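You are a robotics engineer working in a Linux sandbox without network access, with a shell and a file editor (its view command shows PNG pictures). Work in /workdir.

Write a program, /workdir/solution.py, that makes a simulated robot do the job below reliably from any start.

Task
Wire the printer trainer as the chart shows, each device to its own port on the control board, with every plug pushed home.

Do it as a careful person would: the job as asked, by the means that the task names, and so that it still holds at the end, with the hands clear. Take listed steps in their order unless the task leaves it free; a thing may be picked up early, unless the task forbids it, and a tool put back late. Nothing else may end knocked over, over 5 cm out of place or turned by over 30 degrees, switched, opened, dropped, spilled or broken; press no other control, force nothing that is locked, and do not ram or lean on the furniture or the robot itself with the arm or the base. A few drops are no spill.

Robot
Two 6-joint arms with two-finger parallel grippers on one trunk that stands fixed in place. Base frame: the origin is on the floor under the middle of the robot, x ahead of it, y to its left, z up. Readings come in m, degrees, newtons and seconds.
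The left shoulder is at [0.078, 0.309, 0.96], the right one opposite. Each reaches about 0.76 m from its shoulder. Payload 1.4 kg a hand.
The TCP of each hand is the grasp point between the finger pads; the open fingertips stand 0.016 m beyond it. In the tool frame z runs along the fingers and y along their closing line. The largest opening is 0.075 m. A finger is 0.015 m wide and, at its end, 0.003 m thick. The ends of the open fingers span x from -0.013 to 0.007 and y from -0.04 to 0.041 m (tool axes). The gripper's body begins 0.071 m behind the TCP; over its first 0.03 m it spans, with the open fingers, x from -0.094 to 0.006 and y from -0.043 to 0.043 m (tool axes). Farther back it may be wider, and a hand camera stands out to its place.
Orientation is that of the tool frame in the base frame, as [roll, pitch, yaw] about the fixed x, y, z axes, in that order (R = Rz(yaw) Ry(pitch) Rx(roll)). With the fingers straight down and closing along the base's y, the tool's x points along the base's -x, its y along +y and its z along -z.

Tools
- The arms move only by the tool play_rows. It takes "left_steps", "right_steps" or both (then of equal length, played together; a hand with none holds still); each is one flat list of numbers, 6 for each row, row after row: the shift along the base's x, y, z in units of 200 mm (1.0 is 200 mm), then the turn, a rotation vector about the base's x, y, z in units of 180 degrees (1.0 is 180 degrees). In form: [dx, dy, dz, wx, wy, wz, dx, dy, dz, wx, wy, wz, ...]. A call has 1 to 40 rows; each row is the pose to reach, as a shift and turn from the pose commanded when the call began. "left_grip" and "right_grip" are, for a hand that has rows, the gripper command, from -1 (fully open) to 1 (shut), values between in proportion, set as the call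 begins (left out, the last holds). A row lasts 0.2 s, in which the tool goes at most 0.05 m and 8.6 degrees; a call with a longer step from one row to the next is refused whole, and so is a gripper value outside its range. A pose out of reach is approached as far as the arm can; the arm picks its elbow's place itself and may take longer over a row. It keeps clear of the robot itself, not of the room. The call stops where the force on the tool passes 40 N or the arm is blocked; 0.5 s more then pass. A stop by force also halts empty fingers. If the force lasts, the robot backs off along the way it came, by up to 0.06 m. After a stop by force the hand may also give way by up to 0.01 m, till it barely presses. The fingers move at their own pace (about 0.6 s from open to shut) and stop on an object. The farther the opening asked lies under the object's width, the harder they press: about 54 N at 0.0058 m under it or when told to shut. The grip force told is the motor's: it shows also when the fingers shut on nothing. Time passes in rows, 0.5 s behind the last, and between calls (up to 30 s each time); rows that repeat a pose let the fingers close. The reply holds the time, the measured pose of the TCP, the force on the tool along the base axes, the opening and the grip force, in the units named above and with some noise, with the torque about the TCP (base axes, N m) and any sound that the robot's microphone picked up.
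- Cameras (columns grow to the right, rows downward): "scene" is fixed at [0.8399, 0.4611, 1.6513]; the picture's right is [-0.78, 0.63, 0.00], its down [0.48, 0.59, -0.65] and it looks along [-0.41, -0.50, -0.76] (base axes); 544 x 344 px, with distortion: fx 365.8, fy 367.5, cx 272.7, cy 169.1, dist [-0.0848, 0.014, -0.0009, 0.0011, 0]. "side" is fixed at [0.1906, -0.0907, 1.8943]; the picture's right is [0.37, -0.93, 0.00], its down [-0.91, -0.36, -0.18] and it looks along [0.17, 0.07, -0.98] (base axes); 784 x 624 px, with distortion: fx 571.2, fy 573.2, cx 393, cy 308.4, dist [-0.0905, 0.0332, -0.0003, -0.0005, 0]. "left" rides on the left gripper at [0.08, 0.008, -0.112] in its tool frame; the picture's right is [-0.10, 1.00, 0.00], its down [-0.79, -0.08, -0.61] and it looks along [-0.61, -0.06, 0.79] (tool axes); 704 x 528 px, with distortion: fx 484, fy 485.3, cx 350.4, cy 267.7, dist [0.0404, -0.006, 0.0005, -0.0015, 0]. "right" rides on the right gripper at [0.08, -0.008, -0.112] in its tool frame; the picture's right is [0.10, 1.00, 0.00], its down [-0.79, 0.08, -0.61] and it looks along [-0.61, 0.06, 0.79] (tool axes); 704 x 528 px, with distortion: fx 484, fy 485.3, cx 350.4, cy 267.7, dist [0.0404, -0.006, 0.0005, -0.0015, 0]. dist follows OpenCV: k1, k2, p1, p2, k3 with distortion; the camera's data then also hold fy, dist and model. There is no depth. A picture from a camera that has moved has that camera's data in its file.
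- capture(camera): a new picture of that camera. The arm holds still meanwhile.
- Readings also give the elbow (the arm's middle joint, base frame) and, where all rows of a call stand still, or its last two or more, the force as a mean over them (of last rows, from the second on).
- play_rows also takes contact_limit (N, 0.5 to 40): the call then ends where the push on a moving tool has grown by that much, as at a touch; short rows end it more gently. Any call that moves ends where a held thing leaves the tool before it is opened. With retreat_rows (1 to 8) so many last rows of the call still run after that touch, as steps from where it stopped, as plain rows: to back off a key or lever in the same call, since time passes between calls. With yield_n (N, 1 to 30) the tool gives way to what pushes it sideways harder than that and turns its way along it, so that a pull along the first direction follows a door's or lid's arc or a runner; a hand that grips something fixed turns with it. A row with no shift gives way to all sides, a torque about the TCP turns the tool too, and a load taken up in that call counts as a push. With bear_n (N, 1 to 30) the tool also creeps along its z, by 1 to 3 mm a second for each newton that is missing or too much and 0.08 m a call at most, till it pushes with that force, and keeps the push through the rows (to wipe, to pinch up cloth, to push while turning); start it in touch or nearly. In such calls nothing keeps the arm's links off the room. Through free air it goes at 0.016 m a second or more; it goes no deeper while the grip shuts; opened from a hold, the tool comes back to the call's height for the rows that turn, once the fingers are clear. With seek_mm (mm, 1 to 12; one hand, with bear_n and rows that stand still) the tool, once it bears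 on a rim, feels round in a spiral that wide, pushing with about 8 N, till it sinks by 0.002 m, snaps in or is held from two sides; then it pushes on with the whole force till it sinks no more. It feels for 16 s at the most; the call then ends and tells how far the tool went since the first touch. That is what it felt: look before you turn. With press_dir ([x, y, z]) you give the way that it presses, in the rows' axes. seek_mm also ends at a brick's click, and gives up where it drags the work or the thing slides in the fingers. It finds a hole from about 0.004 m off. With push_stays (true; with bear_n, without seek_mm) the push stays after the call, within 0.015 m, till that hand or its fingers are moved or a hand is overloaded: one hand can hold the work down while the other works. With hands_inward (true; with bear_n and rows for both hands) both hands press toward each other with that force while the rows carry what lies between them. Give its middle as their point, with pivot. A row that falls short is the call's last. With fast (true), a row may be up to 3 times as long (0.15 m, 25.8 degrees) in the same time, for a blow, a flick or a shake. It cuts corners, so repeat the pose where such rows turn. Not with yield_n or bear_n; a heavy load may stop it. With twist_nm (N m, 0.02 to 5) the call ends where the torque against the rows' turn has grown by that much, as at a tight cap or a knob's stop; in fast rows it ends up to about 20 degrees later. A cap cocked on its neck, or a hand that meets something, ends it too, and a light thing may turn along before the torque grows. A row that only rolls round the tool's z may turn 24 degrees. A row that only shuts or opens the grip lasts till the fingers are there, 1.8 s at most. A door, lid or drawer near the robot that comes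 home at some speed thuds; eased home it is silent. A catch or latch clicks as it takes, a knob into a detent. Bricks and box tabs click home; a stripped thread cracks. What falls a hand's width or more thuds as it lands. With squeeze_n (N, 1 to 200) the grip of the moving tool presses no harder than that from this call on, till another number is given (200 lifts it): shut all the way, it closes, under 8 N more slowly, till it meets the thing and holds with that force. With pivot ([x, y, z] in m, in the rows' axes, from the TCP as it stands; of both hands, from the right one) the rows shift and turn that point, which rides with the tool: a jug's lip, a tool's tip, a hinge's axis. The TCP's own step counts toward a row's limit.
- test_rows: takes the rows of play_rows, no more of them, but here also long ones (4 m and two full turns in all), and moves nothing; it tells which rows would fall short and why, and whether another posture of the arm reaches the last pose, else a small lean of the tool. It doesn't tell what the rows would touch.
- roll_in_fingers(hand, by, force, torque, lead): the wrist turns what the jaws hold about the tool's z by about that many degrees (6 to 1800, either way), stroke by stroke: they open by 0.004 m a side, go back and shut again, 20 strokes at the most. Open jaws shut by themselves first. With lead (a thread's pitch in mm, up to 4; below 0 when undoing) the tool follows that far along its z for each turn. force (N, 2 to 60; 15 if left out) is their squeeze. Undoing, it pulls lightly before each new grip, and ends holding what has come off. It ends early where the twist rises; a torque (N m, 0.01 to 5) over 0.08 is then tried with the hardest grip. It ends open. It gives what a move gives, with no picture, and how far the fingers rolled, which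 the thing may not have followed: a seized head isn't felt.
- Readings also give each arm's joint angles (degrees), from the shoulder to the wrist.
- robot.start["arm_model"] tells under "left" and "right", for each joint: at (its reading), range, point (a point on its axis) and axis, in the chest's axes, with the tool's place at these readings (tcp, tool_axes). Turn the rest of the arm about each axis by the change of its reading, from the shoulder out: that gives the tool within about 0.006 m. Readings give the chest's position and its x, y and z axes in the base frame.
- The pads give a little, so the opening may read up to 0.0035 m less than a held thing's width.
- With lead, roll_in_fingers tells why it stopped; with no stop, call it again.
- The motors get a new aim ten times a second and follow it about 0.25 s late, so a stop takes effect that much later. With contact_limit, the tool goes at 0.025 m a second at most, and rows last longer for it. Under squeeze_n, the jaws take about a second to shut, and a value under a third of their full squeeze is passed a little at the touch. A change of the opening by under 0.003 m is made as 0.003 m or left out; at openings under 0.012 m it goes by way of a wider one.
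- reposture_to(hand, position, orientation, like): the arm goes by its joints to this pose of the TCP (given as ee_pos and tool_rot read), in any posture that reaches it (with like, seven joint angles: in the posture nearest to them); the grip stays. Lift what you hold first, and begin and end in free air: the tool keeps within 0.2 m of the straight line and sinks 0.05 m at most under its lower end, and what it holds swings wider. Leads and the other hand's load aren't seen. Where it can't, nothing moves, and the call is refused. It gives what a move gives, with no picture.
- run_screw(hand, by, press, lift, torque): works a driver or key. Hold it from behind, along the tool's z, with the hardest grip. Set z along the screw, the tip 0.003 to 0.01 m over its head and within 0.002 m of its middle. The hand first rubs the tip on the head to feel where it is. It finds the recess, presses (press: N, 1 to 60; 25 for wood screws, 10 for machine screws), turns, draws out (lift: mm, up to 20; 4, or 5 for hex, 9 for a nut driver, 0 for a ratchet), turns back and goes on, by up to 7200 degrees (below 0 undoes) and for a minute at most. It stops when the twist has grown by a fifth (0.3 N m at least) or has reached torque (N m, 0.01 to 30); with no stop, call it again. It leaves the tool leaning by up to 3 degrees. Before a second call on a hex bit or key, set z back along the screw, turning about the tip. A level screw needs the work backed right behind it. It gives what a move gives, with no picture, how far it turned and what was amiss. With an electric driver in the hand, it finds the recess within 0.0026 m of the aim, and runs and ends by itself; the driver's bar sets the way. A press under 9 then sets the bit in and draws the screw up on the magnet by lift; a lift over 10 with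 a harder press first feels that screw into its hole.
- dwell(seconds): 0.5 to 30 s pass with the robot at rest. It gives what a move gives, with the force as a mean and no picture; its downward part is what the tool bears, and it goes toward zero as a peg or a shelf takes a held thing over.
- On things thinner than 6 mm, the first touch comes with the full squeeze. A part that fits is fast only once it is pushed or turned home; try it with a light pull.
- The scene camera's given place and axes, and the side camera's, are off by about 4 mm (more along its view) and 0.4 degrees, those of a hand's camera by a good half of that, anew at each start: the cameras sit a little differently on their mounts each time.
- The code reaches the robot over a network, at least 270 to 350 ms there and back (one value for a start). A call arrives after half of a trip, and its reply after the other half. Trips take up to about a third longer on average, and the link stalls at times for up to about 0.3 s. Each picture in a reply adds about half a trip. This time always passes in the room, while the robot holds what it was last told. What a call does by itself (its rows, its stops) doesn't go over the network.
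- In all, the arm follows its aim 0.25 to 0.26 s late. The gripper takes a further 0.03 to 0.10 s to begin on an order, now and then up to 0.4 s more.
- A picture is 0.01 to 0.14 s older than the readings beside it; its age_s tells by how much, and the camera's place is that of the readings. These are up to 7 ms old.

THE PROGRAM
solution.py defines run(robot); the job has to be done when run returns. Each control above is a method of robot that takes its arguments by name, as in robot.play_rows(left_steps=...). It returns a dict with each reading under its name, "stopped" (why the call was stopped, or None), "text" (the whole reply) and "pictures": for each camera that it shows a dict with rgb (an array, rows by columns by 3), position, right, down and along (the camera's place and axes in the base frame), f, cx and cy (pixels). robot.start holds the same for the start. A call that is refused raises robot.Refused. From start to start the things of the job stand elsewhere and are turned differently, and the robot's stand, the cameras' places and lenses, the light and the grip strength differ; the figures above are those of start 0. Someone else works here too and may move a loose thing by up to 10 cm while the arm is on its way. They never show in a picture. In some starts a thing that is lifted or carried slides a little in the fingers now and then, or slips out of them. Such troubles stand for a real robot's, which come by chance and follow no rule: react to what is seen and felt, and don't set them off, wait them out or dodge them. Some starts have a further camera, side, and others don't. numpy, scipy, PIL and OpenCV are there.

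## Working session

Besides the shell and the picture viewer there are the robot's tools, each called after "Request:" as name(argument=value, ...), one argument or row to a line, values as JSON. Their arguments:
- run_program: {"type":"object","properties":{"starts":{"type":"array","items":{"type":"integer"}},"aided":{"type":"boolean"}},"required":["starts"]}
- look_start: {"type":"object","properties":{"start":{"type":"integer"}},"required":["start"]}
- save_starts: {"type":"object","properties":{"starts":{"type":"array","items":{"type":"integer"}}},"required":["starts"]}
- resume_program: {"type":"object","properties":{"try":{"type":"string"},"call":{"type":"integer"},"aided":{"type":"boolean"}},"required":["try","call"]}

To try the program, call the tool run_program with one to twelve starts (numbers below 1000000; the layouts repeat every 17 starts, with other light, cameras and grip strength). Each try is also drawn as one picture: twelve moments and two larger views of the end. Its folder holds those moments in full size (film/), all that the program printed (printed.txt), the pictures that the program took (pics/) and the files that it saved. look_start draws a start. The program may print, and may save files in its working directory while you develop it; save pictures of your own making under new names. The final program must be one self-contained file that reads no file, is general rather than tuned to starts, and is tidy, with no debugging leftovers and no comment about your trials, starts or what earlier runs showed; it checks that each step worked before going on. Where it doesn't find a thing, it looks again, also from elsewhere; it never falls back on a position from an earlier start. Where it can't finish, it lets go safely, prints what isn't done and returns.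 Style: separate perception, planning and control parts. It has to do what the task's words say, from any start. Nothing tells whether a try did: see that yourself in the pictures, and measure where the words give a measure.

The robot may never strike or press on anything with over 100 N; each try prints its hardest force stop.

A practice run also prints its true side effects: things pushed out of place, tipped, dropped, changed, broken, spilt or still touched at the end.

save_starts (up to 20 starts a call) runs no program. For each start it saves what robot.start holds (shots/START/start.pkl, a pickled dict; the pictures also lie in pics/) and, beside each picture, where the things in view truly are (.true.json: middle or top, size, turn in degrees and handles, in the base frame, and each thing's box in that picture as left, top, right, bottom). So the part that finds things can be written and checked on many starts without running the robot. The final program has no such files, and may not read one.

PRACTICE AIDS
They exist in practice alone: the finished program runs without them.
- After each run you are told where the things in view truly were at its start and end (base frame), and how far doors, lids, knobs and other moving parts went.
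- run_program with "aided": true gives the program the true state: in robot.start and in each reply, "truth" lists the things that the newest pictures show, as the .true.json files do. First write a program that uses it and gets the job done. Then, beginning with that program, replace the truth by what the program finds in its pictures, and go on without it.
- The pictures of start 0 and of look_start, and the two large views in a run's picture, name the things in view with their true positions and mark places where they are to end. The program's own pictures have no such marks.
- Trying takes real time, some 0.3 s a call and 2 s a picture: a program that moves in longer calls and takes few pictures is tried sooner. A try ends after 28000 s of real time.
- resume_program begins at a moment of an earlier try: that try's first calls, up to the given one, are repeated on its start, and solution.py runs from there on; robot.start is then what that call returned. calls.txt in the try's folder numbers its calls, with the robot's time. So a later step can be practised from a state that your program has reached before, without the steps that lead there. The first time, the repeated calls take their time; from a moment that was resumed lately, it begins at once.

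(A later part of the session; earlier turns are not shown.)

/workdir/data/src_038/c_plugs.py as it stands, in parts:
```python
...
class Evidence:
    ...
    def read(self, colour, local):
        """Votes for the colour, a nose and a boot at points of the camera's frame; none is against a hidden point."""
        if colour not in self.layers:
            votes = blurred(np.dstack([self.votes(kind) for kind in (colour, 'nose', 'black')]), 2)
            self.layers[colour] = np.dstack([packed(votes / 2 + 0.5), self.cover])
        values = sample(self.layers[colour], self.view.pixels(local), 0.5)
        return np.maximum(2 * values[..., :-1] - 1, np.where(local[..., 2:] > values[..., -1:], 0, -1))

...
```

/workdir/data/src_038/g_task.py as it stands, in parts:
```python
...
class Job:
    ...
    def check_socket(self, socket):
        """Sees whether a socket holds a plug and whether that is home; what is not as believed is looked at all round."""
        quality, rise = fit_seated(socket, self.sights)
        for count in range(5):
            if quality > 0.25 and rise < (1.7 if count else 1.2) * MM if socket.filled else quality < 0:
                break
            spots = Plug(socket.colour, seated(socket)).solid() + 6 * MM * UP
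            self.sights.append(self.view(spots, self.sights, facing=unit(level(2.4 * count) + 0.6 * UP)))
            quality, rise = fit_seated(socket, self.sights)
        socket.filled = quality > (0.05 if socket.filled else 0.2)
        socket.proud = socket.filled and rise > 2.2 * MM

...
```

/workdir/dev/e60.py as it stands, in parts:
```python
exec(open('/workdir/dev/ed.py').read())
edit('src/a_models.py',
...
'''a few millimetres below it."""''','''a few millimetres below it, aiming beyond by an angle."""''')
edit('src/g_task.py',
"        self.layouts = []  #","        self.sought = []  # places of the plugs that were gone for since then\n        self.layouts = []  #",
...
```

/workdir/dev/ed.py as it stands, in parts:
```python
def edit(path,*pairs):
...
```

View /workdir/pics/m1.png

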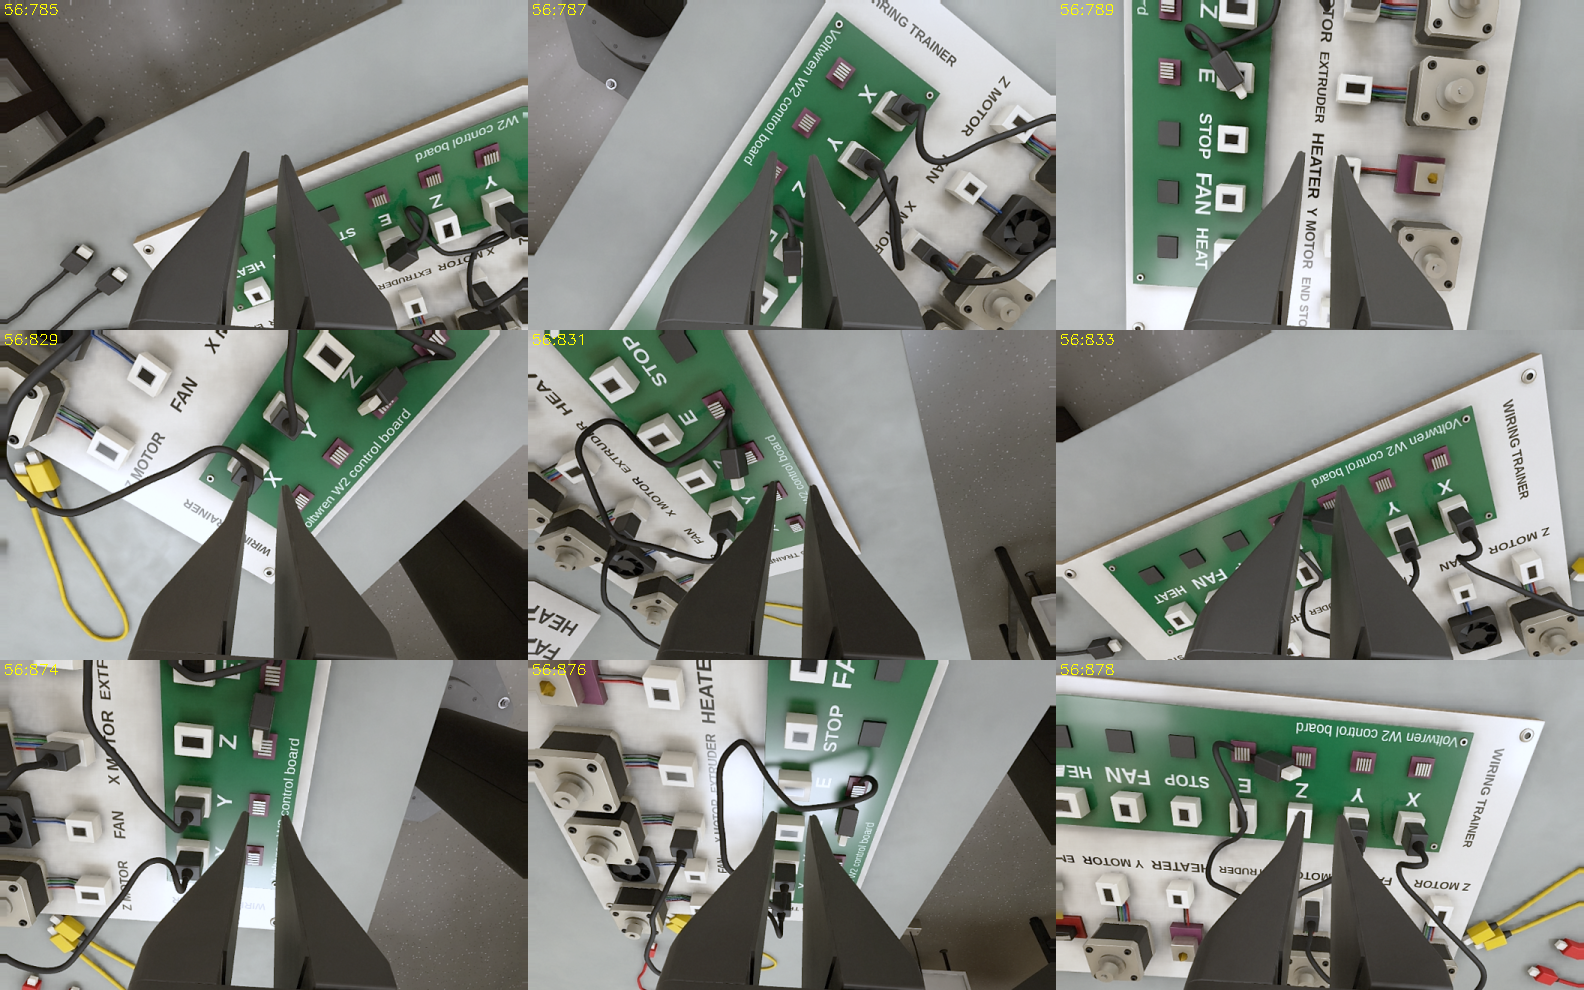

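```bash
cd /workdir && cat src/d_cables.py; cat dev/hook.py | cut -c1-260
```

```text
# ---------------------------------------------------------------------------------------- cables

class Trail:
    """The likely courses of a cable from a plug's tail, followed step by step through the pictures."""
    STEP = 8 * MM

    def __init__(self, frame, colour, sights, relief, length, width=300):
        generator = np.random.default_rng(0)
        self.points, self.ways = [plug_tail(frame)[None]], [-frame[None, :3, 2]]
        self.scores, self.parents = [np.zeros(1)], [np.zeros(1, int)]
        for _ in range(round(length / self.STEP)):
            parents = np.resize(np.arange(len(self.points[-1])), 14 * width)
            bends = generator.normal(0, 0.22, (len(parents), 3))
            before = self.ways[-1][parents]
            ways = unit(before + np.cross(bends, before))
            both = self.points[-1][parents, None] + ways[:, None] * [[self.STEP / 2], [self.STEP]]
            votes = np.array([sight.read(colour, sight.local(both))[..., 0].mean(1) for sight in sights])
            height = relief.clearance(both[:, 1])
            scores = (self.scores[-1][parents] + (0.25 * votes + 0.5 * np.minimum(votes, 0)).sum(0)
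                      - 3 * (1 - (ways * before).sum(1)) - ramp(height, 0, -6 * MM) - 0.04 * ramp(height, 4 * MM, 10 * MM))
            order = np.argsort(-scores)
            cells = np.c_[np.round(both[order, 1] / (3 * MM)), np.round(ways[order] * 2)] @ 512.0 ** np.arange(6)
            kept = order[np.sort(np.unique(cells, return_index=True)[1])[:width]]
            for history, new in zip((self.points, self.ways, self.scores, self.parents), (both[:, 1], ways, scores, parents)):
                history.append(new[kept])

    def course(self, step=-1, index=0):
        points = []
        for i in range(step % len(self.points), -1, -1):
            points.append(self.points[i][index])
            index = self.parents[i][index]
        return np.array(points[::-1])

    def joined(self, other):
        """The best course of a lead's length that runs from this plug to the other: its score and points."""
        best, course, count = -np.inf, None, round(CABLE_LENGTH / self.STEP)
        for i in range(2, len(self.points), 3):
            for j in range(max(count - i - 3, 0), min(count - i + 4, len(other.points))):
                apart = cdist(self.points[i], other.points[j], 'sqeuclidean') / (5 * MM) ** 2
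                scores = (self.scores[i][:, None] + other.scores[j] - apart - 4 * (1 + self.ways[i] @ other.ways[j].T)
                          - 0.5 * (i + j - count) ** 2)
                if scores.max() > best:
                    a, b = np.unravel_index(scores.argmax(), scores.shape)
                    best, course = scores.max(), np.r_[self.course(i, a), other.course(j, b)[-2::-1]]
        return best, course


def crowding(sights, points):
    """How surely a cable or plug is at each point (0 to 1): all the pictures that show the point must agree."""
    worst, count = np.ones(points.shape[:-1]), np.zeros(points.shape[:-1])
    for sight in sights:
        pixels = sight.view.project(points)
        shown = sample(sight.view.clear, pixels) > 0.5
        worst = np.minimum(worst, np.where(shown, sample(sight.clutter(), pixels), 1))
        count += shown
    return worst * np.minimum(count, 2) ** 2 / 4


def abreast(plug, other):
    """Whether two plugs lie side by side on the table, as the ends of an untouched lead do."""
    apart = other.middle() - plug.middle()
    return (20 * MM < norm(apart) < 60 * MM and abs(apart @ plug.frame[:3, 2]) < 20 * MM
            and plug.frame[:3, 2] @ other.frame[:3, 2] > 0.85 and max(plug.middle()[2], other.middle()[2]) < 14 * MM)


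def lead_bend(plug, others, course):
    """On which side of a plug's nose its lead bends back: 1 is right, -1 is left."""
    ends = [other.middle() for other in others if other.colour == plug.colour and abreast(plug, other)] + [course[-1]]
    return np.sign((ends[0] - plug.middle()) @ np.cross(plug.frame[:3, 2], UP))


def mate_odds(socket, plugs, before, sights, relief):
    """Log odds of each loose plug being the other end of the lead in the socket.

    Its cable should run to the socket and to no other plug.  It should lie where that end was left, and
    not where a plug lay before.
    """
    root = Trail(seated(socket), socket.colour, sights, relief, 0.25)
    trails = [Trail(plug.frame, plug.colour, sights, relief, 0.25) for plug in plugs]
    odds = []
    for plug, trail in zip(plugs, trails):
        link = root.joined(trail)[0]
        rival = max([trail.joined(other)[0] for other in trails if other is not trail], default=0)
        paired = max(ramp(rival, 0, 12), any(abreast(plug, other) for other in plugs))
        odds.append(8 * ramp(link, -8, 8) - 5 * paired - 2 * ramp(norm(plug.middle() - socket.mouth), 0.16, 0.26))
        plug.why = (max(link, -99), paired)
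        if socket.free_end is not None:
            moved = min([norm(plug.middle() - other.middle()) for other in before], default=1)
            odds[-1] += 6 * ramp(moved, 4 * MM, 20 * MM) + 4 * ramp(norm(plug.middle() - socket.free_end), 0.12, 0.04) - 4
            plug.why += (moved * 1e3, norm(plug.middle() - socket.free_end) * 1e3, odds[-1])
    return np.array(odds)


import traceback
LOG=[]; ROBOT=[None]; STACK=[]
def P(*a): print('%4d %6.1f'%(ROBOT[0].n,ROBOT[0].t),'  '*len(STACK),*a)
def mm(x): return np.round(np.asarray(x)*1e3,1)
def ang(F):
    z=F[:3,2]; d=np.arctan2(z[1],z[0]); dip=np.arcsin(np.clip(-z[2],-1,1)); M=plug_turn(d,dip).T@F[:3,:3]; return np.round(np.r_[d,dip,(np.arctan2(M[1,0],M[0,0])+np.pi/4)%np.pi-np.pi/4]/DEG)
def hl(T): return np.round([bearing(np.cross(T[:3,1],UP))/DEG,np.arcsin(np.clip(T[2,0]/np.hypot(T[2,0],T[2,2]),-1,1))/DEG,np.arcsin(T[2,1])/DEG])
def truth_near(job,p):
    T=ROBOT[0].truth
    if not T: return ''
    if CENTRE[0] is None:
        B=job.arms[0].calibration.trainer; CENTRE[0]=np.array([round((B[0,3]-.01)/.05)*.05+.01,round((B[1,3]-.01)/.05)*.05+.01,.74])
    c=[(np.array(t['centre'])-CENTRE[0],t) for t in T if 'plug' in t['name']]
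    if not c: return ''
    c,t=min(c,key=lambda c:norm(c[0]-p)); return '[err %s yaw %s tilt %s]'%(mm(p-c),t['yaw'],t['tilt']) if norm(p-c)<.025 else '[no truth]'
CENTRE=[None]
def sp(job,p): return '%s %s %s q%.2f/%s %s %s'%(p.colour,mm(p.middle()).round(),ang(p.frame),p.quality,getattr(p,'views',''),truth_near(job,p.middle()),np.round(getattr(p,'why',[]),3) if hasattr(p,'why') else '')
def sh(h): return 'hold %s %.1f%s%s'%(mm(h.middle),h.angle/DEG,' side'*bool(h.sideways),' G'*bool(h.gauged)) if h else 'none'
def wrap(cls,name,before=None,after=None):
    f=getattr(cls,name)
    def g(self,*a,**k):
        if before: P(name,before(self,*a,**k))
        STACK.append(name); t=time.process_time()
        try: r=f(self,*a,**k)
        except Setback as e: STACK.pop(); P('!!',name,e) if not hasattr(e,'told') else None; e.told=1; raise
        STACK.pop()
        if after:
            o=after(self,r,*a,**k)
            if o is not None: P(name,'->',o)
        return r
    setattr(cls,name,g)
def logged(job,s):
    v=s.view; a=job.arm
    LOG.append(dict(n=ROBOT[0].n,hand=a.hand,pose=v.pose,tool=v.tool,registered=v.registered,gap=a.gap,white=s.white,mount=a.calibration.mount(),filled=[k.filled for k in job.scene.sockets],chart=job.scene.chart,stack=list(STACK),truth=ROBOT[0].truth,
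        hold=job.hold and (job.hold.colour,job.hold.middle,job.hold.angle,job.hold.sideways),state=a.calibration.state,trainer=a.calibration.trainer,q=a.q,loose=[(p.colour,p.frame) for p in job.scene.loose],before=[(p.colour,p.frame) for p in job.before]))
    return '%s %s %s %s share %.2f step %s'%(a.hand,mm(v.tool[:3,3]).round(),hl(v.tool),'' if v.registered else 'UNREG',getattr(v,'share',0),mm(norm(v.step[:3])))
wrap(Job,'look',None,logged)
wrap(Job,'round',lambda j,s,a:'======== %s anchor %s'%([k.name for k in s],a and a.name))
wrap(Job,'locate_chart',None,lambda j,r:None if j.scene.chart is None else (mm(j.scene.chart[:3,3]),round(bearing(j.scene.chart[:3,2])/DEG)))
wrap(Job,'check_sockets',lambda j:'',lambda j,r:' '.join('%s:%s'%(k.name,'*'*int(k.filled)+'!'*int(k.proud)) for k in j.scene.sockets))
FITS=[]
_fit_seated=fit_seated
def fit_seated(s,v):
    r=_fit_seated(s,v); FITS.append('%.2f/%.1f'%(r[0],r[1]*1e3)); return r
def checked(j,r,s):
    o=' '.join(FITS); n=len(FITS); FITS.clear()
    if n>1 or 'release' in STACK: return '%s %s %s%s %s'%(s.name,o,'filled' if s.filled else 'EMPTY',' PROUD'*bool(s.proud),truth_near(j,s.mouth+9.5*MM*UP))
wrap(Job,'check_socket',None,checked)
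wrap(Job,'release',None,None)
wrap(Job,'note_plugs',None,lambda j,r,c,*a:''.join('\n'+' '*22+sp(j,p) for p in r) if r else None)
wrap(Job,'mates',None,lambda j,r,a,ps,*x:([np.round(p.why,3).tolist() for p in ps if hasattr(p,'why')],[ps.index(p) for p in r]))
wrap(Job,'choose_move',None,lambda j,r,*a:'%s UNPLUG cost %.1f %s'%(r[0].hand,r[2].cost,sh(r[2].hold)) if r[1] is None else '%s %s cost %.1f ] 0.0 RAKE %s %s %s'%(r[0].hand,mm(r[1].middle()).round(),r[2].cost,hl(r[2].tools[0]),mm(r[2].tools[0][:3,3]),mm(r[2].t
wrap(Job,'take',lambda j,*a:'',lambda j,r,*a:'gap %.1f'%(j.arm.gap*1e3))
wrap(Job,"inspect",None,lambda j,r,s,*a,**k:'%s q%.2f tip %s gap %.1f %s'%(sh(j.hold),j.quality,mm(carry(s.view.tool,[j.hold.tip()])[0]),j.arm.gap*1e3,truth_near(j,carry(s.view.tool,[j.hold.middle])[0])))
wrap(Job,'refind',None,lambda j,r,*a:sp(j,r))
wrap(Job,'approach',None,lambda j,r,*a:'%s %s'%(hl(r[1].tool),sh(r[1].hold)))
wrap(Arm,'restate',lambda a:(a.command-a.q)/DEG,lambda a,r:((a.command-a.q)/DEG,a.adrift))
wrap(Job,'pivot',lambda j,*a:'')
wrap(Job,'lay_out',None,lambda j,r,p,t:'%s %s bend %d %s'%(mm(r).round(),hl(t),j.hold.bend,'AWAY'*j.awkward))
wrap(Job,'unplug',None,lambda j,r,*a:r)
wrap(Job,'search',None,lambda j,r,*a:'%d views %d found'%(len(j.sights),len(r)))
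DIAG=True
def diag(j,s):
    if not DIAG: return ''
    for cam in (j.arm.hand,'scene'):
        r=ROBOT[0].capture(camera=cam); j.arm.heard+=str(r.get('heard','')); T=r.get('truth')
        if T is None: return ''
        truth_near(j,s.mouth)
        c=[(np.array(t['centre'])-CENTRE[0]-s.mouth-9.5*MM*UP,t) for t in T if 'plug' in t['name']]
        c=[x for x in c if norm(x[0])<.025]
        if c:
            c,t=min(c,key=lambda c:norm(c[0])); return 'TRUE %s yaw %.0f tilt %d'%(mm(c).round(),(t['yaw']+90)%180-90,t['tilt'])
    return 'TRUE none'
wrap(Job,'push_home',None,lambda j,r,s:('SNAP ' if 'snap' in j.arm.heard else 'MISS ')+diag(j,s))
wrap(Job,'feel',None,lambda j,r,w:'%s wall %s %d'%('missed' if r is None else mm((r.spot-w.spot)@w.normal),mm(w.spot).round(),bearing(w.normal)/DEG))
wrap(Job,'swivel',None,lambda j,r,w,g:'goal %.0f %s'%(g/DEG,sh(j.hold)))
wrap(Job,'gauge',None,lambda j,r,s:sh(j.hold))
wrap(Job,'sweep',None,lambda j,r,s:j.sweeps)
wrap(Job,'insert',None,lambda j,r,*a:r and 'SEATED '+r.name)
wrap(Arm,'sink',None,lambda a,r,by:'%.0f %s'%(by*1e3,r))
wrap(Job,'enter',None,lambda j,r,s,e:'%s %s %s %s'%(s.name,r,mm(j.tip_from(s)),diag(j,s)+' slid %d %s'%(j.slid[0],mm(j.slid[1]))))
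wrap(Job,'lay_down',lambda j,*a:'',lambda j,r,*a:sp(j,j.scene.loose[-1]))
wrap(Job,'park',None,None)
wrap(Arm,'lower',None,lambda a,r,pt,pl,*x,**k:'off %s F %s'%(mm(carry(a.tool(),[pt])[0]-pl),a.force))
wrap(Arm,'press',None,lambda a,r,q,pt,F:'%d tip %s'%(-F[-1][2],mm(carry(a.tool(),[pt])[0])))
wrap(Arm,'shove',None,lambda a,r,g,p,F:'%.1f off %s %s F %s'%(norm(np.reshape(F,(-1,3))[-1]),mm(offset(a.tool()@pose(SWIVEL),g[-1]@pose(SWIVEL))[:3]),hl(a.tool()),a.force))
wrap(Arm,'jaws',None,lambda a,r,*x:'gap %.1f'%(a.gap*1e3) if x[1:2]==(20,) else None)
wrap(Arm,'travel',None,lambda a,r,*x,**k:'lag %s F %s'%((a.command-a.q)/DEG,a.force) if abs((a.command-a.q)/FRICTION_LAG).max()>2.5 and k.get('hold',2) or norm(a.force)>12 else None)
_read=Arm.read
def read(self,reply):
    if reply.get('heard') and ROBOT[0]: P('HEARD',reply['heard'])
    _read(self,reply)
Arm.read=read
_realign=realign_plug
def realign_plug(p,s):
    r=_realign(p,s); P('realign',mm(r.middle()-p.middle()),'q%.2f'%r.quality) if r.quality<.5 or norm(r.middle()-p.middle())>.002 else None; return r
_run=run
ORDER=None
def run(robot):
    if ORDER and int(abs(robot.start['left_ee_pos'][0])*1e4)%2:
        make=make_connections
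        globals()['make_connections']=lambda:make()[::-1]
    _run2(robot)
def _run2(robot):
    sys.stdout=open('out.txt','w',buffering=1); ROBOT[0]=Count(robot); t=time.process_time()
    try: _run(ROBOT[0])
    except Exception: print(traceback.format_exc())
    finally:
        pickle.dump(LOG,open('log.pkl','wb')); import resource; P('end, cpu %.0f real %.0f mem %.0f'%(time.process_time()-t,time.time()-T0,resource.getrusage(0).ru_maxrss/1e3))
FAKE=False
_fs2=fit_seated
def fit_seated(s,v):
    r=_fs2(s,v); return (r[0],3e-3) if FAKE and s.filled and s.snags==0 else r
```

```bash
cd /workdir && cat src/c_plugs.py
```

```text
# ---------------------------------------------------------------------------------------- colours

def plate_white(view):
    """Colour of the blank plate in this picture; None if too little of it shows."""
    blank = np.r_[grid(np.arange(-120, 0, 10), [-185, -170, -160, 160, 190], [12]),
                  grid([-24, -14], np.arange(-190, 191, 10), [12])] * MM
    pixels = view.project(blank)
    pixels = pixels[sample(view.clear, pixels) > 0.99]
    if len(pixels) < 12:
        return None
    colours = sample(view.rgb.astype(np.float32), pixels)
    return np.median(colours[colours[:, 0] >= np.median(colours[:, 0])], 0)


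def colour_maps(view, white):
    """How far each pixel has the colour of each lead, or of a plug's nose (packed)."""
    rgb = blurred(view.rgb, 0.7) / white.astype(np.float32)
    value = rgb.max(-1)
    around = cv2.blur(cv2.morphologyEx(value, cv2.MORPH_CLOSE, np.ones((61, 61), np.uint8)), (15, 15))
    red, green, blue = np.moveaxis(np.log(blurred(rgb, 0.6) + 0.03), -1, 0)
    tint = np.maximum(np.maximum(abs(red - green), abs(green - blue)), abs(red - blue))
    maps = {'black': ramp(value / np.clip(around, 0.42, 0.72), 0.75, 0.45) * ramp(tint, 0.5, 0.25),
            'red': ramp(red - green, 0.25, 0.8) * ramp(blue - green, 0.35, 0.2) * ramp(green - blue, 0.7, 0.4),
            'yellow': ramp(green - blue, 0.3, 1.0) * ramp(red - green, 0.6, 0.4) * ramp(red - green, -0.2, -0.05),
            'blue': ramp(blue - red, 0.25, 0.8) * ramp(blue - green, 0.05, 0.25)}
    ground = cv2.medianBlur(np.clip(value[::2, ::2] * 128, 0, 255).astype(np.uint8), 41) / np.float32(128)
    ground = np.clip(cv2.resize(ground, value.shape[::-1]), 0.45, 0.8)
    maps['nose'] = (0.5 * ramp(value / ground, 0.6, 0.9) + 0.5 * ramp(value / ground, 1.0, 1.3)) * ramp(tint, 0.5, 0.3)
    return {kind: packed(share) for kind, share in maps.items()}


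class Evidence:
    """What a picture says for and against leads (-1 to 1), given the things that hide or resemble them."""

    def __init__(self, view, white, scene):
        self.view, self.white, self.eye = view, white, view.pose[:3, 3]
        self.colours = colour_maps(view, white)
        shading = blurred(view.rgb, 0.7) / white.astype(np.float32)
        self.shading, self.shade = packed(shading / 1.5), packed(np.sqrt(blurred(shading.max(-1), 1.2)) / 1.5)
        self.cover = packed(np.ones(view.clear.shape))  # distance of the nearest standing thing
        beyond, on_plate = self.grounds(scene)
        self.alike = {colour: beyond.copy() for colour in COLOURS} | {'nose': beyond | on_plate}
        for solid, colour in scene.solids()[2:]:
            depths = (solid - self.eye) @ view.pose[:3, 2]
            if depths.min() > 0.01:
                mask = view.outline([solid], margin=3)
                self.cover[mask] = np.minimum(self.cover[mask], packed(depths.mean()))
                self.alike[colour or 'nose'] |= mask
        self.layers = {}

    @cached_property
    def unbiased(self):
        """The same picture, read as if no socket held a plug."""
        return Evidence(self.view, self.white, Scene())

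    def grounds(self, scene):
        """Masks of the pixels that show the chart or something off the table, and of those on the plate."""
        rows, columns = np.mgrid[2:self.cover.shape[0]:4, 2:self.cover.shape[1]:4]
        pixels = np.c_[columns.ravel(), rows.ravel()]

        def on(box, margin=0.0):
            return within(self.view.at_height(pixels, box[1, 2]), box, margin)

        beyond = ~on(TABLE, 3 * MM)
        if scene.chart is not None:
            eye, rays = carry(inv(scene.chart), [self.eye])[0], self.view.rays(pixels) @ scene.chart[:3, :3]
            reach = -eye[0] / rays[:, 0]
            hits = eye[1:] + reach[:, None] * rays[:, 1:] - [0, CHART_SIZE[1] / 2]
            beyond |= (reach > 0) & (abs(hits) < CHART_SIZE / 2 + 5 * MM).all(1)
        return [cv2.resize(mask.reshape(rows.shape).astype(np.uint8), self.cover.shape[::-1]) > 0
                for mask in (beyond, on(PLATE) & ~on(BOARD))]

    def without(self, plugs):
        """The evidence that is left when these plugs are accounted for."""
        rest = copy.copy(self)
        solids = [np.r_[plug.solid(), carry(plug.frame, corners(*BOOT_BOX))] for plug in plugs if self.shows(plug.middle())]
        taken = self.view.outline(solids, margin=2)
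        rest.alike, rest.layers = {colour: mask | taken for colour, mask in self.alike.items()}, {}
        return rest

    def votes(self, colour):
        return np.minimum(self.colours[colour] / np.float32(127) - 1, 1 - np.float32(0.85) * self.alike[colour]) * self.view.clear

    def clutter(self):
        """Where any lead shows, with a rim round it."""
        if 'clutter' not in self.layers:
            votes = np.max([self.votes(colour) for colour in COLOURS], 0)
            self.layers['clutter'] = cv2.dilate(packed(ramp(votes, 0.2, 0.8)), np.ones((7, 7), np.uint8))
        return self.layers['clutter']

    def steps(self, colour):
        """The shading, with how far an edge at each pixel counts for a plug of the colour."""
        if ('steps', colour) not in self.layers:
            self.layers['steps', colour] = np.dstack([self.shading, packed(self.view.clear * (1 - 0.6 * self.alike[colour]))])
        return self.layers['steps', colour]

    def read(self, colour, local):
        """Votes for the colour, a nose and a boot at points of the camera's frame; none is against a hidden point."""
        if colour not in self.layers:
            votes = blurred(np.dstack([self.votes(kind) for kind in (colour, 'nose', 'black')]), 2)
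            self.layers[colour] = np.dstack([packed(votes / 2 + 0.5), self.cover])
        values = sample(self.layers[colour], self.view.pixels(local), 0.5)
        return np.maximum(2 * values[..., :-1] - 1, np.where(local[..., 2:] > values[..., -1:], 0, -1))

    def local(self, points):
        return (points - self.eye) @ self.view.pose[:3, :3]

    def shows(self, points):
        return sample(self.view.clear, self.view.project(points)) > 0.5


def climb(score, spread, rounds=10, count=160, start=None):
    """The step that scores best, found by drawing ever closer round the best of random steps."""
    generator = np.random.default_rng(0)
    best = middle = np.zeros(len(spread)) if start is None else start
    scatter = np.diag(np.square(spread))
    for _ in range(rounds):
        steps = np.r_[[best, middle], generator.multivariate_normal(middle, scatter, count, method='cholesky')]
        scores = score(steps)
        elite = steps[np.argsort(-scores)[:count // 8]]
        scatter = 0.25 * scatter + 0.75 * (elite - middle).T @ (elite - middle) / len(elite)
        best, middle = elite[0], elite.mean(0)
    return best, scores.max()


# ---------------------------------------------------------------------------------------- chart

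def find_chart(sights):
    """The chart's frame by its three coloured bars; None if they do not show."""
    along = np.linspace(*CHART_BAR_ENDS + [3 * MM, -3 * MM], 12)
    ys = np.r_[along, CHART_BAR_ENDS + [-12 * MM, 12 * MM]]
    weights = np.r_[np.ones(12), -2, -2] / 12

    def score(places, blur):
        frames, total = chart_frame(places), 0
        for colour, height in CHART_BARS.items():
            points = carry(frames, grid([0], ys, [height]))
            votes = sum(sample(cv2.GaussianBlur(s.colours[colour] * s.view.clear, (0, 0), blur), s.view.project(points)) for s in sights)
            total = total + np.sqrt(np.maximum(votes @ weights, 0))
        return total

    seeds = grid(np.arange(0.1, 0.34, 5 * MM), np.arange(-0.16, 0.161, 0.02), np.arange(-24, 25, 3) * DEG)
    start = seeds[score(seeds, 3).argmax()]
    place, value = climb(lambda places: score(places, 1.5), [4 * MM, 12 * MM, 2 * DEG], 6, start=start)
    return chart_frame(place) if value > 0.8 else None


# ---------------------------------------------------------------------------------------- plugs

def blocked(points, eyes, box):
    """Whether a box stands between points (n, m, 3) and their eyes (n, 3)."""
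    inverse = 1 / (eyes[:, None] - points + np.float32(1e-9))
    one, other = (box[0] - points) * inverse, (box[1] - points) * inverse
    enter, leave = np.minimum(one, other), np.maximum(one, other)
    enter = np.maximum(np.maximum(enter[..., 0], enter[..., 1]), enter[..., 2])
    return np.minimum(np.minimum(leave[..., 0], leave[..., 1]), leave[..., 2]) > np.maximum(enter, 0)


class Block:
    """A rounded box with sample points on the three faces and nine edges that show from its upper corner."""
    CORNERS = np.array([[1, 1], [1, -1], [-1, 1]])  # the inner edge and the two of the outline

    def __init__(self, box, radius, count, hiders):
        self.middle, self.half, self.radius = box.mean(0), (box[1] - box[0]) / 2, radius
        self.hiders = [hider.astype(np.float32) for hider in hiders]
        cells = (np.arange(count) * 2 + 1) / count - 1
        self.faces = np.concatenate([np.roll(grid([1], cells, cells), a, 1) for a in range(3)]) * self.half
        self.areas = 4 * self.half.prod() / self.half / count ** 2
        edges = np.array([[np.roll(grid(np.linspace(-0.8, 0.8, 5), [i], [j]), a, 1) for i, j in self.CORNERS] for a in range(3)])
        self.edges = edges * (self.half - radius)
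        self.borders = (edges == 1).all(2)

    def turned(self, points, eyes):
        """The points mirrored to the side of each eye, and which of them nothing hides."""
        points = (self.middle + np.sign(eyes - self.middle)[:, None] * points).astype(np.float32)
        return points, ~np.any([blocked(points, eyes, hider) for hider in self.hiders], 0)

    def patches(self, eyes):
        """Points on the faces, with the area that each stands for as seen from the eye."""
        points, shown = self.turned(self.faces, eyes)
        sight = eyes - self.middle
        slant = np.maximum(abs(sight) - self.half, 0) / norm(sight, axis=1, keepdims=True)
        return points, shown * np.repeat(slant * self.areas, len(self.faces) // 3, 1)

    def outlines(self, eyes):
        """Points on the edges (eyes, direction, corner, along, 3), and which of them show."""
        sight = abs(eyes - self.middle)
        bulge = np.zeros((len(eyes), 3, 3, 1, 3))
        for a in range(3):
            others = [(a + 1) % 3, (a + 2) % 3]
            bulge[:, a, :, 0][..., others] = unit(sight[:, others[::-1]])[:, None] * self.CORNERS
            bulge[:, a, 0, 0, others] = np.sqrt(0.5)
        points, shown = self.turned((self.edges + self.radius * bulge).reshape(len(eyes), -1, 3), eyes)
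        facing = ((sight > self.half)[:, None, None] & self.borders).any(-1)
        return points.reshape(-1, 3, 3, 5, 3), shown.reshape(-1, 3, 3, 5) & facing[..., None]


class PlugModel:
    """Scores poses of a plug against pictures."""
    TRAIL = (np.outer([22, 25.5, 30, 36], [0, 0, -1]) * MM).astype(np.float32)  # boot and first stretch of cable
    TRAIL_AREAS = np.array([35, 30, 30, 20]) * MM ** 2
    FULL_AREA, FULL_LENGTH = 450 * MM ** 2, 100 * MM

    def __init__(self, colour):
        self.colour = colour
        body, nose = body_box(colour), nose_box(colour)
        self.body, self.nose = Block(body, 1.1 * MM, 4, [nose, BOOT_BOX]), Block(nose, 0.5 * MM, 3, [body])
        self.corners = np.r_[corners(*body), corners(*nose)]

    def areas(self, sight, local, eyes, distance):
        """Votes of the faces less their unevenness, weighted by the room that they take up in the picture."""
        total = 0
        for kind, block in enumerate((self.body, self.nose)):
            points, areas = block.patches(eyes)
            points = carry(local, points)
            shade = 1.5 * sample(sight.shade, sight.view.pixels(points)).reshape(len(eyes), 3, -1)
            weights = areas.reshape(shade.shape) + 1e-12
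            uneven = abs(shade - np.average(shade, 2, weights)[..., None]).reshape(areas.shape)
            total = total + ((sight.read(self.colour, points)[..., kind] - ramp(uneven, 0.01, 0.1)) * areas).sum(1)
        trail = np.broadcast_to(self.TRAIL, (len(eyes), 4, 3))
        areas = self.TRAIL_AREAS * ~blocked(trail, eyes, self.nose.hiders[0]) * norm(unit(eyes)[:, :2], axis=1)[:, None]
        total = total + (sight.read(self.colour, carry(local, trail))[..., ::2].max(-1) * areas).sum(1)
        return total * (distance / norm(eyes - self.body.middle, axis=1)) ** 2 / self.FULL_AREA

    def edges(self, sight, local, eyes, masked):
        """Steps of brightness or colour across the edges."""
        total = 0
        for block in (self.body, self.nose):
            points, shown = block.outlines(eyes)
            if block is self.nose:
                shown &= points[..., 2] > 0.9 * MM
            pixels = sight.view.pixels(carry(local, points.reshape(len(eyes), -1, 3))).reshape(-1, 3, 3, 5, 2)
            along = pixels[..., -1, :] - pixels[..., 0, :]
            across = unit(along)[..., None, ::-1] * np.float32([1, -1])
            one, other = (sample(sight.steps(self.colour), pixels + side * across) for side in (1, -1))
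            step = norm(((one - other)[..., :3] * shown[..., None]).sum(-2), axis=-1) / np.maximum(shown.sum(-1), 1)
            weight = (shown * np.minimum(one[..., 3], other[..., 3]) if masked else shown).mean(-1)
            # An inner edge that falls together with the outline must not count twice.
            apart = abs(((pixels[:, :, 1:, 2] - pixels[:, :, :1, 2]) * across[:, :, :1, 0]).sum(-1))
            weight[:, :, 0] *= ramp(np.where(weight[:, :, 1:] > 0, apart, 9).min(-1), 2, 5)
            length = norm(along, axis=-1) * norm(eyes, axis=1)[:, None, None] / sight.view.lens[0, 0] / 0.7
            total = total + (np.log1p(75 * step) / 3.3 * weight * length).sum((1, 2))
        return total / self.FULL_LENGTH

    def score(self, frames, sights, around, edges=1.0, masked=True):
        """Sum over the pictures, each good for about one, of poses near a point."""
        total = 0
        for sight in sights:
            local = (inv(sight.view.pose) @ frames).astype(np.float32)
            eyes = -(local[:, None, :3, 3] @ local[:, :3, :3])[:, 0]
            total = total + self.areas(sight, local, eyes, norm(sight.eye - around))
            if edges:
                total = total + edges * self.edges(sight, local, eyes, masked)
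        return total / (1 + edges)


MODELS = {colour: PlugModel(colour) for colour in COLOURS}
PLUG_TURNS = np.concatenate([plug_turn(*grid(np.arange(count) / count * 2 * np.pi, [dip * DEG], np.arange(4) * np.pi / 4).T)
                             for dip, count in ((-65, 6), (-40, 12), (-18, 16), (0, 20), (18, 16), (40, 12), (62, 8), (85, 3))])


def resting(frames, model, relief):
    """Log prior of poses: a plug does not sink into things, and mostly lies flat on them."""
    heights = relief.clearance(carry(frames, model.corners))
    lowest, second_face = heights.min(1), np.sort(heights[:, :8], 1)[:, 3]
    return (-0.3 * ramp(-lowest, 0.5 * MM, 8 * MM) - 0.1 * ramp(lowest, 0.5 * MM, 6 * MM)
            - 0.05 * ramp(lowest, 0, 40 * MM) - 0.1 * ramp(second_face, 1 * MM, 6 * MM))


def refine_plug(colour, frame, sights, relief, spread=(2 * MM, 9 * DEG), rounds=8):
    """The plug that fits best near a pose."""
    model, back = MODELS[colour], pose([0, 0, BODY_LENGTH / 2])
    middle = frame @ inv(back)

    def score(steps):
        frames = nudged(middle, steps) @ back
        return model.score(frames, sights, middle[:3, 3]) + resting(frames, model, relief)

    step, value = climb(score, np.repeat(spread, 3), rounds, 120)
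    return Plug(colour, nudged(middle, step) @ back, value)


def realign_plug(plug, sight):
    """The plug shifted over the table to where this picture shows it; its quality is that in this picture."""
    def score(steps):
        frames = shifted(plug.frame, np.c_[steps, np.zeros(len(steps))])
        return MODELS[plug.colour].score(frames, [sight], plug.middle()) - 0.06 * np.log1p((norm(steps, axis=1) / (5 * MM)) ** 2)

    seeds = grid(*[np.arange(-36, 37, 3) * MM] * 2)
    step, value = climb(score, [2 * MM] * 2, 4, start=seeds[score(seeds).argmax()])
    return Plug(plug.colour, shifted(plug.frame, [*step, 0]), value)


def fit_plug(colour, middle, sights, relief):
    """The plug that fits best with its body about a point, however it is turned."""
    model, back = MODELS[colour], pose([0, 0, BODY_LENGTH / 2])
    middles = pose(middle, PLUG_TURNS)
    scores = model.score(middles @ back, sights, middle, edges=0)
    middles = np.repeat(middles[np.argsort(-scores)[:150]], 8, 0)
    frames = nudged(middles, np.random.default_rng(0).normal(0, np.repeat([2.5 * MM, 6 * DEG], 3), (1200, 6))) @ back
    scores = model.score(frames, sights, middle, edges=0) + resting(frames, model, relief)
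    fits = []
    for _ in range(4):
        best = frames[scores.argmax()]
        fits.append(refine_plug(colour, best, sights, relief, (1.5 * MM, 10 * DEG), 4))
        scores = np.where(frames[:, :3, 2] @ best[:3, 2] > 0.8, -9, scores)
    best = max(fits, key=lambda plug: plug.quality).frame
    return max((refine_plug(colour, best @ pose(turn=about(2, roll)), sights, relief, (1.2 * MM, 8 * DEG), 6)
                for roll in (0, np.pi / 3, -np.pi / 3)), key=lambda plug: plug.quality)


def blob_votes(sight, colour, points):
    """Whether a patch of the colour, as thick as a plug's body, shows at each point."""
    thickness = [cv2.distanceTransform(((sight.colours[colour] > packed(level)) & sight.view.clear).astype(np.uint8), cv2.DIST_L2, 3)
                 for level in (0.55, 0.15)]
    local = sight.local(points)
    pixels = sight.view.pixels(local)
    values = sample(np.dstack(thickness + [sight.alike[colour], sight.cover / np.float32(254)]), pixels)
    radii = values[:, :2] * local[:, 2:] / sight.view.lens[0, 0]
    votes = ((2 * ramp(radii, 1.5 * MM, 6 * MM) - 1) * (radii < 16 * MM) - [0, 0.25]).max(1)
    return np.clip(votes, np.where(local[:, 2] > values[:, 3], 0, -1), 1 - 0.8 * values[:, 2]) * sample(sight.view.clear, pixels)


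def showing_best(sights, point):
    """The few pictures that show a point from nearest."""
    return sorted((sight for sight in sights if sight.shows(point)), key=lambda sight: norm(sight.eye - point))[:5]


def find_plugs(colour, sights, points, relief, most):
    """Loose plugs of a colour with their bodies near some of the points, the surest first."""
    prior = -0.25 * ramp(relief.clearance(points), 7 * MM, 30 * MM)
    plugs, votes = [], sum(blob_votes(sight, colour, points) for sight in sights)
    for _ in range(most + 3):
        best = (votes + prior).argmax()
        if (votes + prior)[best] < 0.6 or len(plugs) == most:
            break
        showing = showing_best(sights, points[best])
        plug = fit_plug(colour, points[best], showing, relief)
        plug.total = (votes + prior)[best]; plug.views = len(showing)
        prior[norm(points - points[best], axis=1) < 10 * MM] = -9
        if plug.quality > 0.5 * len(showing) ** 0.8 and (within(plug.middle(), PLATE, -10 * MM)
                                                          or relief.clearance(plug.middle()) > max(plug.middle()[2] - 1 * MM, 0)):
            plugs.append(plug)
            prior[norm(points - plug.middle(), axis=1) < 10 * MM] = -9
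            sights = [sight.without([plug]) for sight in sights]
            votes = sum(blob_votes(sight, colour, points) for sight in sights)
    return plugs


def resting_places(relief, low, high, height):
    """Points between two corners of the table, up to a height over what is below them."""
    step = 4 * MM
    low, high = np.maximum(low[:2], TABLE[0, :2]), np.minimum(high[:2], TABLE[1, :2])
    ground, heights = grid(np.arange(low[0], high[0], step), np.arange(low[1], high[1], step), [0]), np.arange(6 * MM, 0.1, step)
    ground = ground[within(ground, PLATE) | (relief.clearance(ground) > -1 * MM)]
    below, above = np.nonzero((heights + relief.clearance(ground)[:, None] > 4 * MM)
                              & (heights + relief.clearance(ground, 20 * MM)[:, None] < height))
    return ground[below] + np.outer(heights[above], UP)


class HeldPicture:
    """The picture of a held plug, squared up to the fingers: its rows follow each other from tail to nose."""
    STEP, REACH = 0.2 * MM, np.array([40, 14]) * MM
    ROUNDING, CHAMFER, MARGIN = 1.1 * MM, 1.4 * MM, 1.2 * MM

    def __init__(self, view, white):
        self.eye = carry(inv(view.tool), [view.pose[:3, 3]])[0]
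        self.ray = unit((PINCH - self.eye) * [1, 0, 1])
        self.axes = np.array([np.cross([0, 1, 0], self.ray), [0, 1, 0]])
        rows, columns = (np.arange(-reach, reach, self.STEP) for reach in self.REACH)
        pixels = view.project(carry(view.tool, PINCH + grid(rows, columns) @ self.axes)).reshape(len(rows), -1, 2)
        image = np.log(sample((view.rgb / white).astype(np.float32), pixels) + np.float32(0.06))
        down = np.gradient(cv2.GaussianBlur(image, (0, 0), 3, sigmaY=1.2), axis=0)
        aside = np.gradient(cv2.GaussianBlur(image, (0, 0), 1.2, sigmaY=6), axis=1)
        self.edge, self.side, self.rise = (np.log1p(100 * step) / 3 for step in (
            norm(down, axis=-1), norm(aside, axis=-1), np.maximum(down.max(-1), 0)))
        self.unrest = np.cumsum(self.edge - 0.15, 0) / 50
        self.pale = ramp(blurred(image.min(-1), 2), -1.2, -0.6)

    def score(self, hold, frames):
        """Log likelihood of the plug's poses in the tool frame: edges where it has them, even faces between."""
        halves = [box(hold.colour)[1, :2][::-1 if hold.sideways else 1] for box in (body_box, nose_box)]
        (deep, wide), (thick, slim) = halves
        r, c, m = self.ROUNDING, self.CHAMFER, self.MARGIN
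        # Seen from the side: the corners of the body and of the nose's end, the near ones first, and the nose's root.
        profile = np.r_[grid([deep - r, r - deep], [0], [-r, r - BODY_LENGTH]),
                        grid([thick - c, c - thick], [0], [NOSE_LENGTH - c]), [[thick, 0, 0]]]
        local = np.swapaxes(carry(frames @ pose(turn=about(2, -np.pi / 2 * hold.sideways)), profile) - self.eye, 0, 1)
        scale = (PINCH - self.eye) @ self.ray / (local @ self.ray)
        rows, middles = local @ self.axes[0] * scale, local[..., 1] * scale + self.eye[1]

        def at(image, row, corner, offsets):
            columns = middles[corner, :, None] + scale[corner, :, None] * offsets
            places = np.stack([columns, row[:, None] + 0 * columns], -1)
            return sample(image, (places + self.REACH[::-1]) / self.STEP).mean(1)

        def unrest(upper, lower, *where):
            return (at(self.unrest, upper - m, *where) - at(self.unrest, lower + m, *where)) * (upper - lower > 2 * m)

        both, rim = np.array([-1, 1]), 0.8 * MM
        spine, shoulders = both * (slim - 2 * MM), both * (wide + max(slim, 3.6 * MM)) / 2
        tip, root = np.maximum(rows[4], rows[5]) + c, np.maximum(rows[0] + rim, rows[6])
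        front, rear = np.maximum(rows[0], rows[2]) + rim, np.minimum(rows[1], rows[3]) - rim
        brow, heel = rows[0] + 0.8 * rim, rows[1] - 0.8 * rim
        edges = (6 * at(self.edge, tip, 4, spine) + 10 * at(self.rise, root, 0, spine)
                 + 8 * at(self.edge, front, 0, shoulders) + 6 * at(self.edge, rear, 3, shoulders)
                 + 5.5 * at(self.edge, heel, 1, spine) + 4 * at(self.side, (tip + root) / 2, 6, both * slim)
                 + 7.5 * ramp(heel - rear, 1 * MM, 2.5 * MM) * (at(self.edge, heel, 1, shoulders) - 0.74)
                 + 8 * ramp(front - brow, 1 * MM, 2.5 * MM) * (at(self.edge, brow, 0, np.r_[spine, shoulders]) - 0.33))
        uneven = (4.7 * unrest(brow, heel, 0, np.r_[spine, shoulders]) + 4.3 * unrest(front, brow, 2, shoulders)
                  + 13 * unrest(heel, rear, 3, shoulders) + 7.4 * unrest(tip, root, 6, spine))
        return edges - uneven + 2 * at(self.pale, (tip + root) / 2, 6, spine) - 10.5 * at(self.pale, rear + m, 3, shoulders)


HOLD_SPREADS = np.array([[1.5 * MM, 0.7 * MM, 3 * DEG], [5 * MM, 1.5 * MM, 28 * DEG]])  # if it has stayed, or slid


def fit_hold(hold, sight, floor=None):
    """How a plug sits in the fingers, given how it last did; also the quality of the fit.

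    A picture tells little of its distance, which is gauged by the height of a floor that the nose stands on.
    The hold stays gauged unless the plug has slid.
    """
    picture, tool = HeldPicture(sight.view, sight.white), sight.view.tool
    nose = corners(*nose_box(hold.colour))

    def steps(changes):
        """Steps for changes across the picture, aside and in angle; also how far they go along the line of sight."""
        flat, depth = np.c_[changes[:, :2] @ picture.axes, changes[:, 2]], np.zeros(len(changes))
        if floor is not None:
            lowest = carry(tool @ hold.frame(flat), nose)[..., 2].min(1)
            depth = (floor - 0.4 * MM - lowest) / (tool[2, :3] @ picture.ray)
        middles = hold.middles(flat) - picture.eye
        flat[:, :3] += middles * (depth / (middles @ picture.ray))[:, None]
        return flat, depth

    def score(changes):
        moves, depth = steps(changes)
        stayed, slid = (-0.5 * ((changes / spread) ** 2).sum(1) for spread in HOLD_SPREADS)
        prior = np.logaddexp(stayed + 3 * hold.gauged, slid) - 0.5 * (depth / (7 * MM)) ** 2
        return picture.score(hold, hold.frame(moves)) + prior

    seeds = grid(np.arange(-16, 16.1, 0.4) * MM, np.array([-1, 0, 1]) * MM - hold.middle[1], np.arange(-9, 115, 3) * DEG - hold.angle)
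    scores, fits = score(seeds), []
    for _ in range(4):
        start = seeds[scores.argmax()]
        fits.append(climb(score, [0.4 * MM, 0.5 * MM, 2 * DEG], 5, 80, start))
        scores[abs(seeds[:, 2] - start[2]) < 8 * DEG] = -99
    found = hold.moved(steps(max(fits, key=lambda fit: fit[1])[0][None])[0][0])
    found.gauged = floor is not None or hold.gauged and norm(found.tip() - hold.tip()) < 3 * MM
    return found, picture.score(found, found.frame()[None])[0]


SEATED_STEPS = grid([0], [0], np.arange(-2, 8.1, 0.5) * MM, np.arange(-6, 7, 3) * DEG, np.arange(-8, 9, 4) * DEG, [0])


def fit_seated(socket, sights):
    """How well the pictures show a plug in a socket (below 0: it is empty), and how far that stands proud of home."""
    frames, middle = nudged(seated(socket), SEATED_STEPS), plug_middle(seated(socket))
    showing = [sight.unbiased for sight in showing_best(sights, middle)]
    if not showing:
        return 0.1, 0.0
    prior = -0.004 * (norm(SEATED_STEPS[:, 3:], axis=1) / (3.5 * DEG)) ** 2
    qualities, outlines = (MODELS[socket.colour].score(frames, showing, middle, edges) / len(showing) + prior for edges in (1, 4))
    return qualities.max(), SEATED_STEPS[outlines.argmax(), 2]
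```

```bash
cd /workdir && python3 - <<'E'
exec(open('dev/ed.py').read())
edit('src/g_task.py',"socket.filled = quality > (0.05 if socket.filled else 0.2)","socket.filled = bool(quality > (0.05 if socket.filled else 0.2))")
E
python3 dev/rl.py 4 0.62 038_58 1648 1650 1715 1717 1767 1769 038_65 1409 1411 1455 1457 1503 1505 038_51 1963 1965 2010 2012 038_59 1812 1814 038_67 1172 1174
```

```text
(no output)
```

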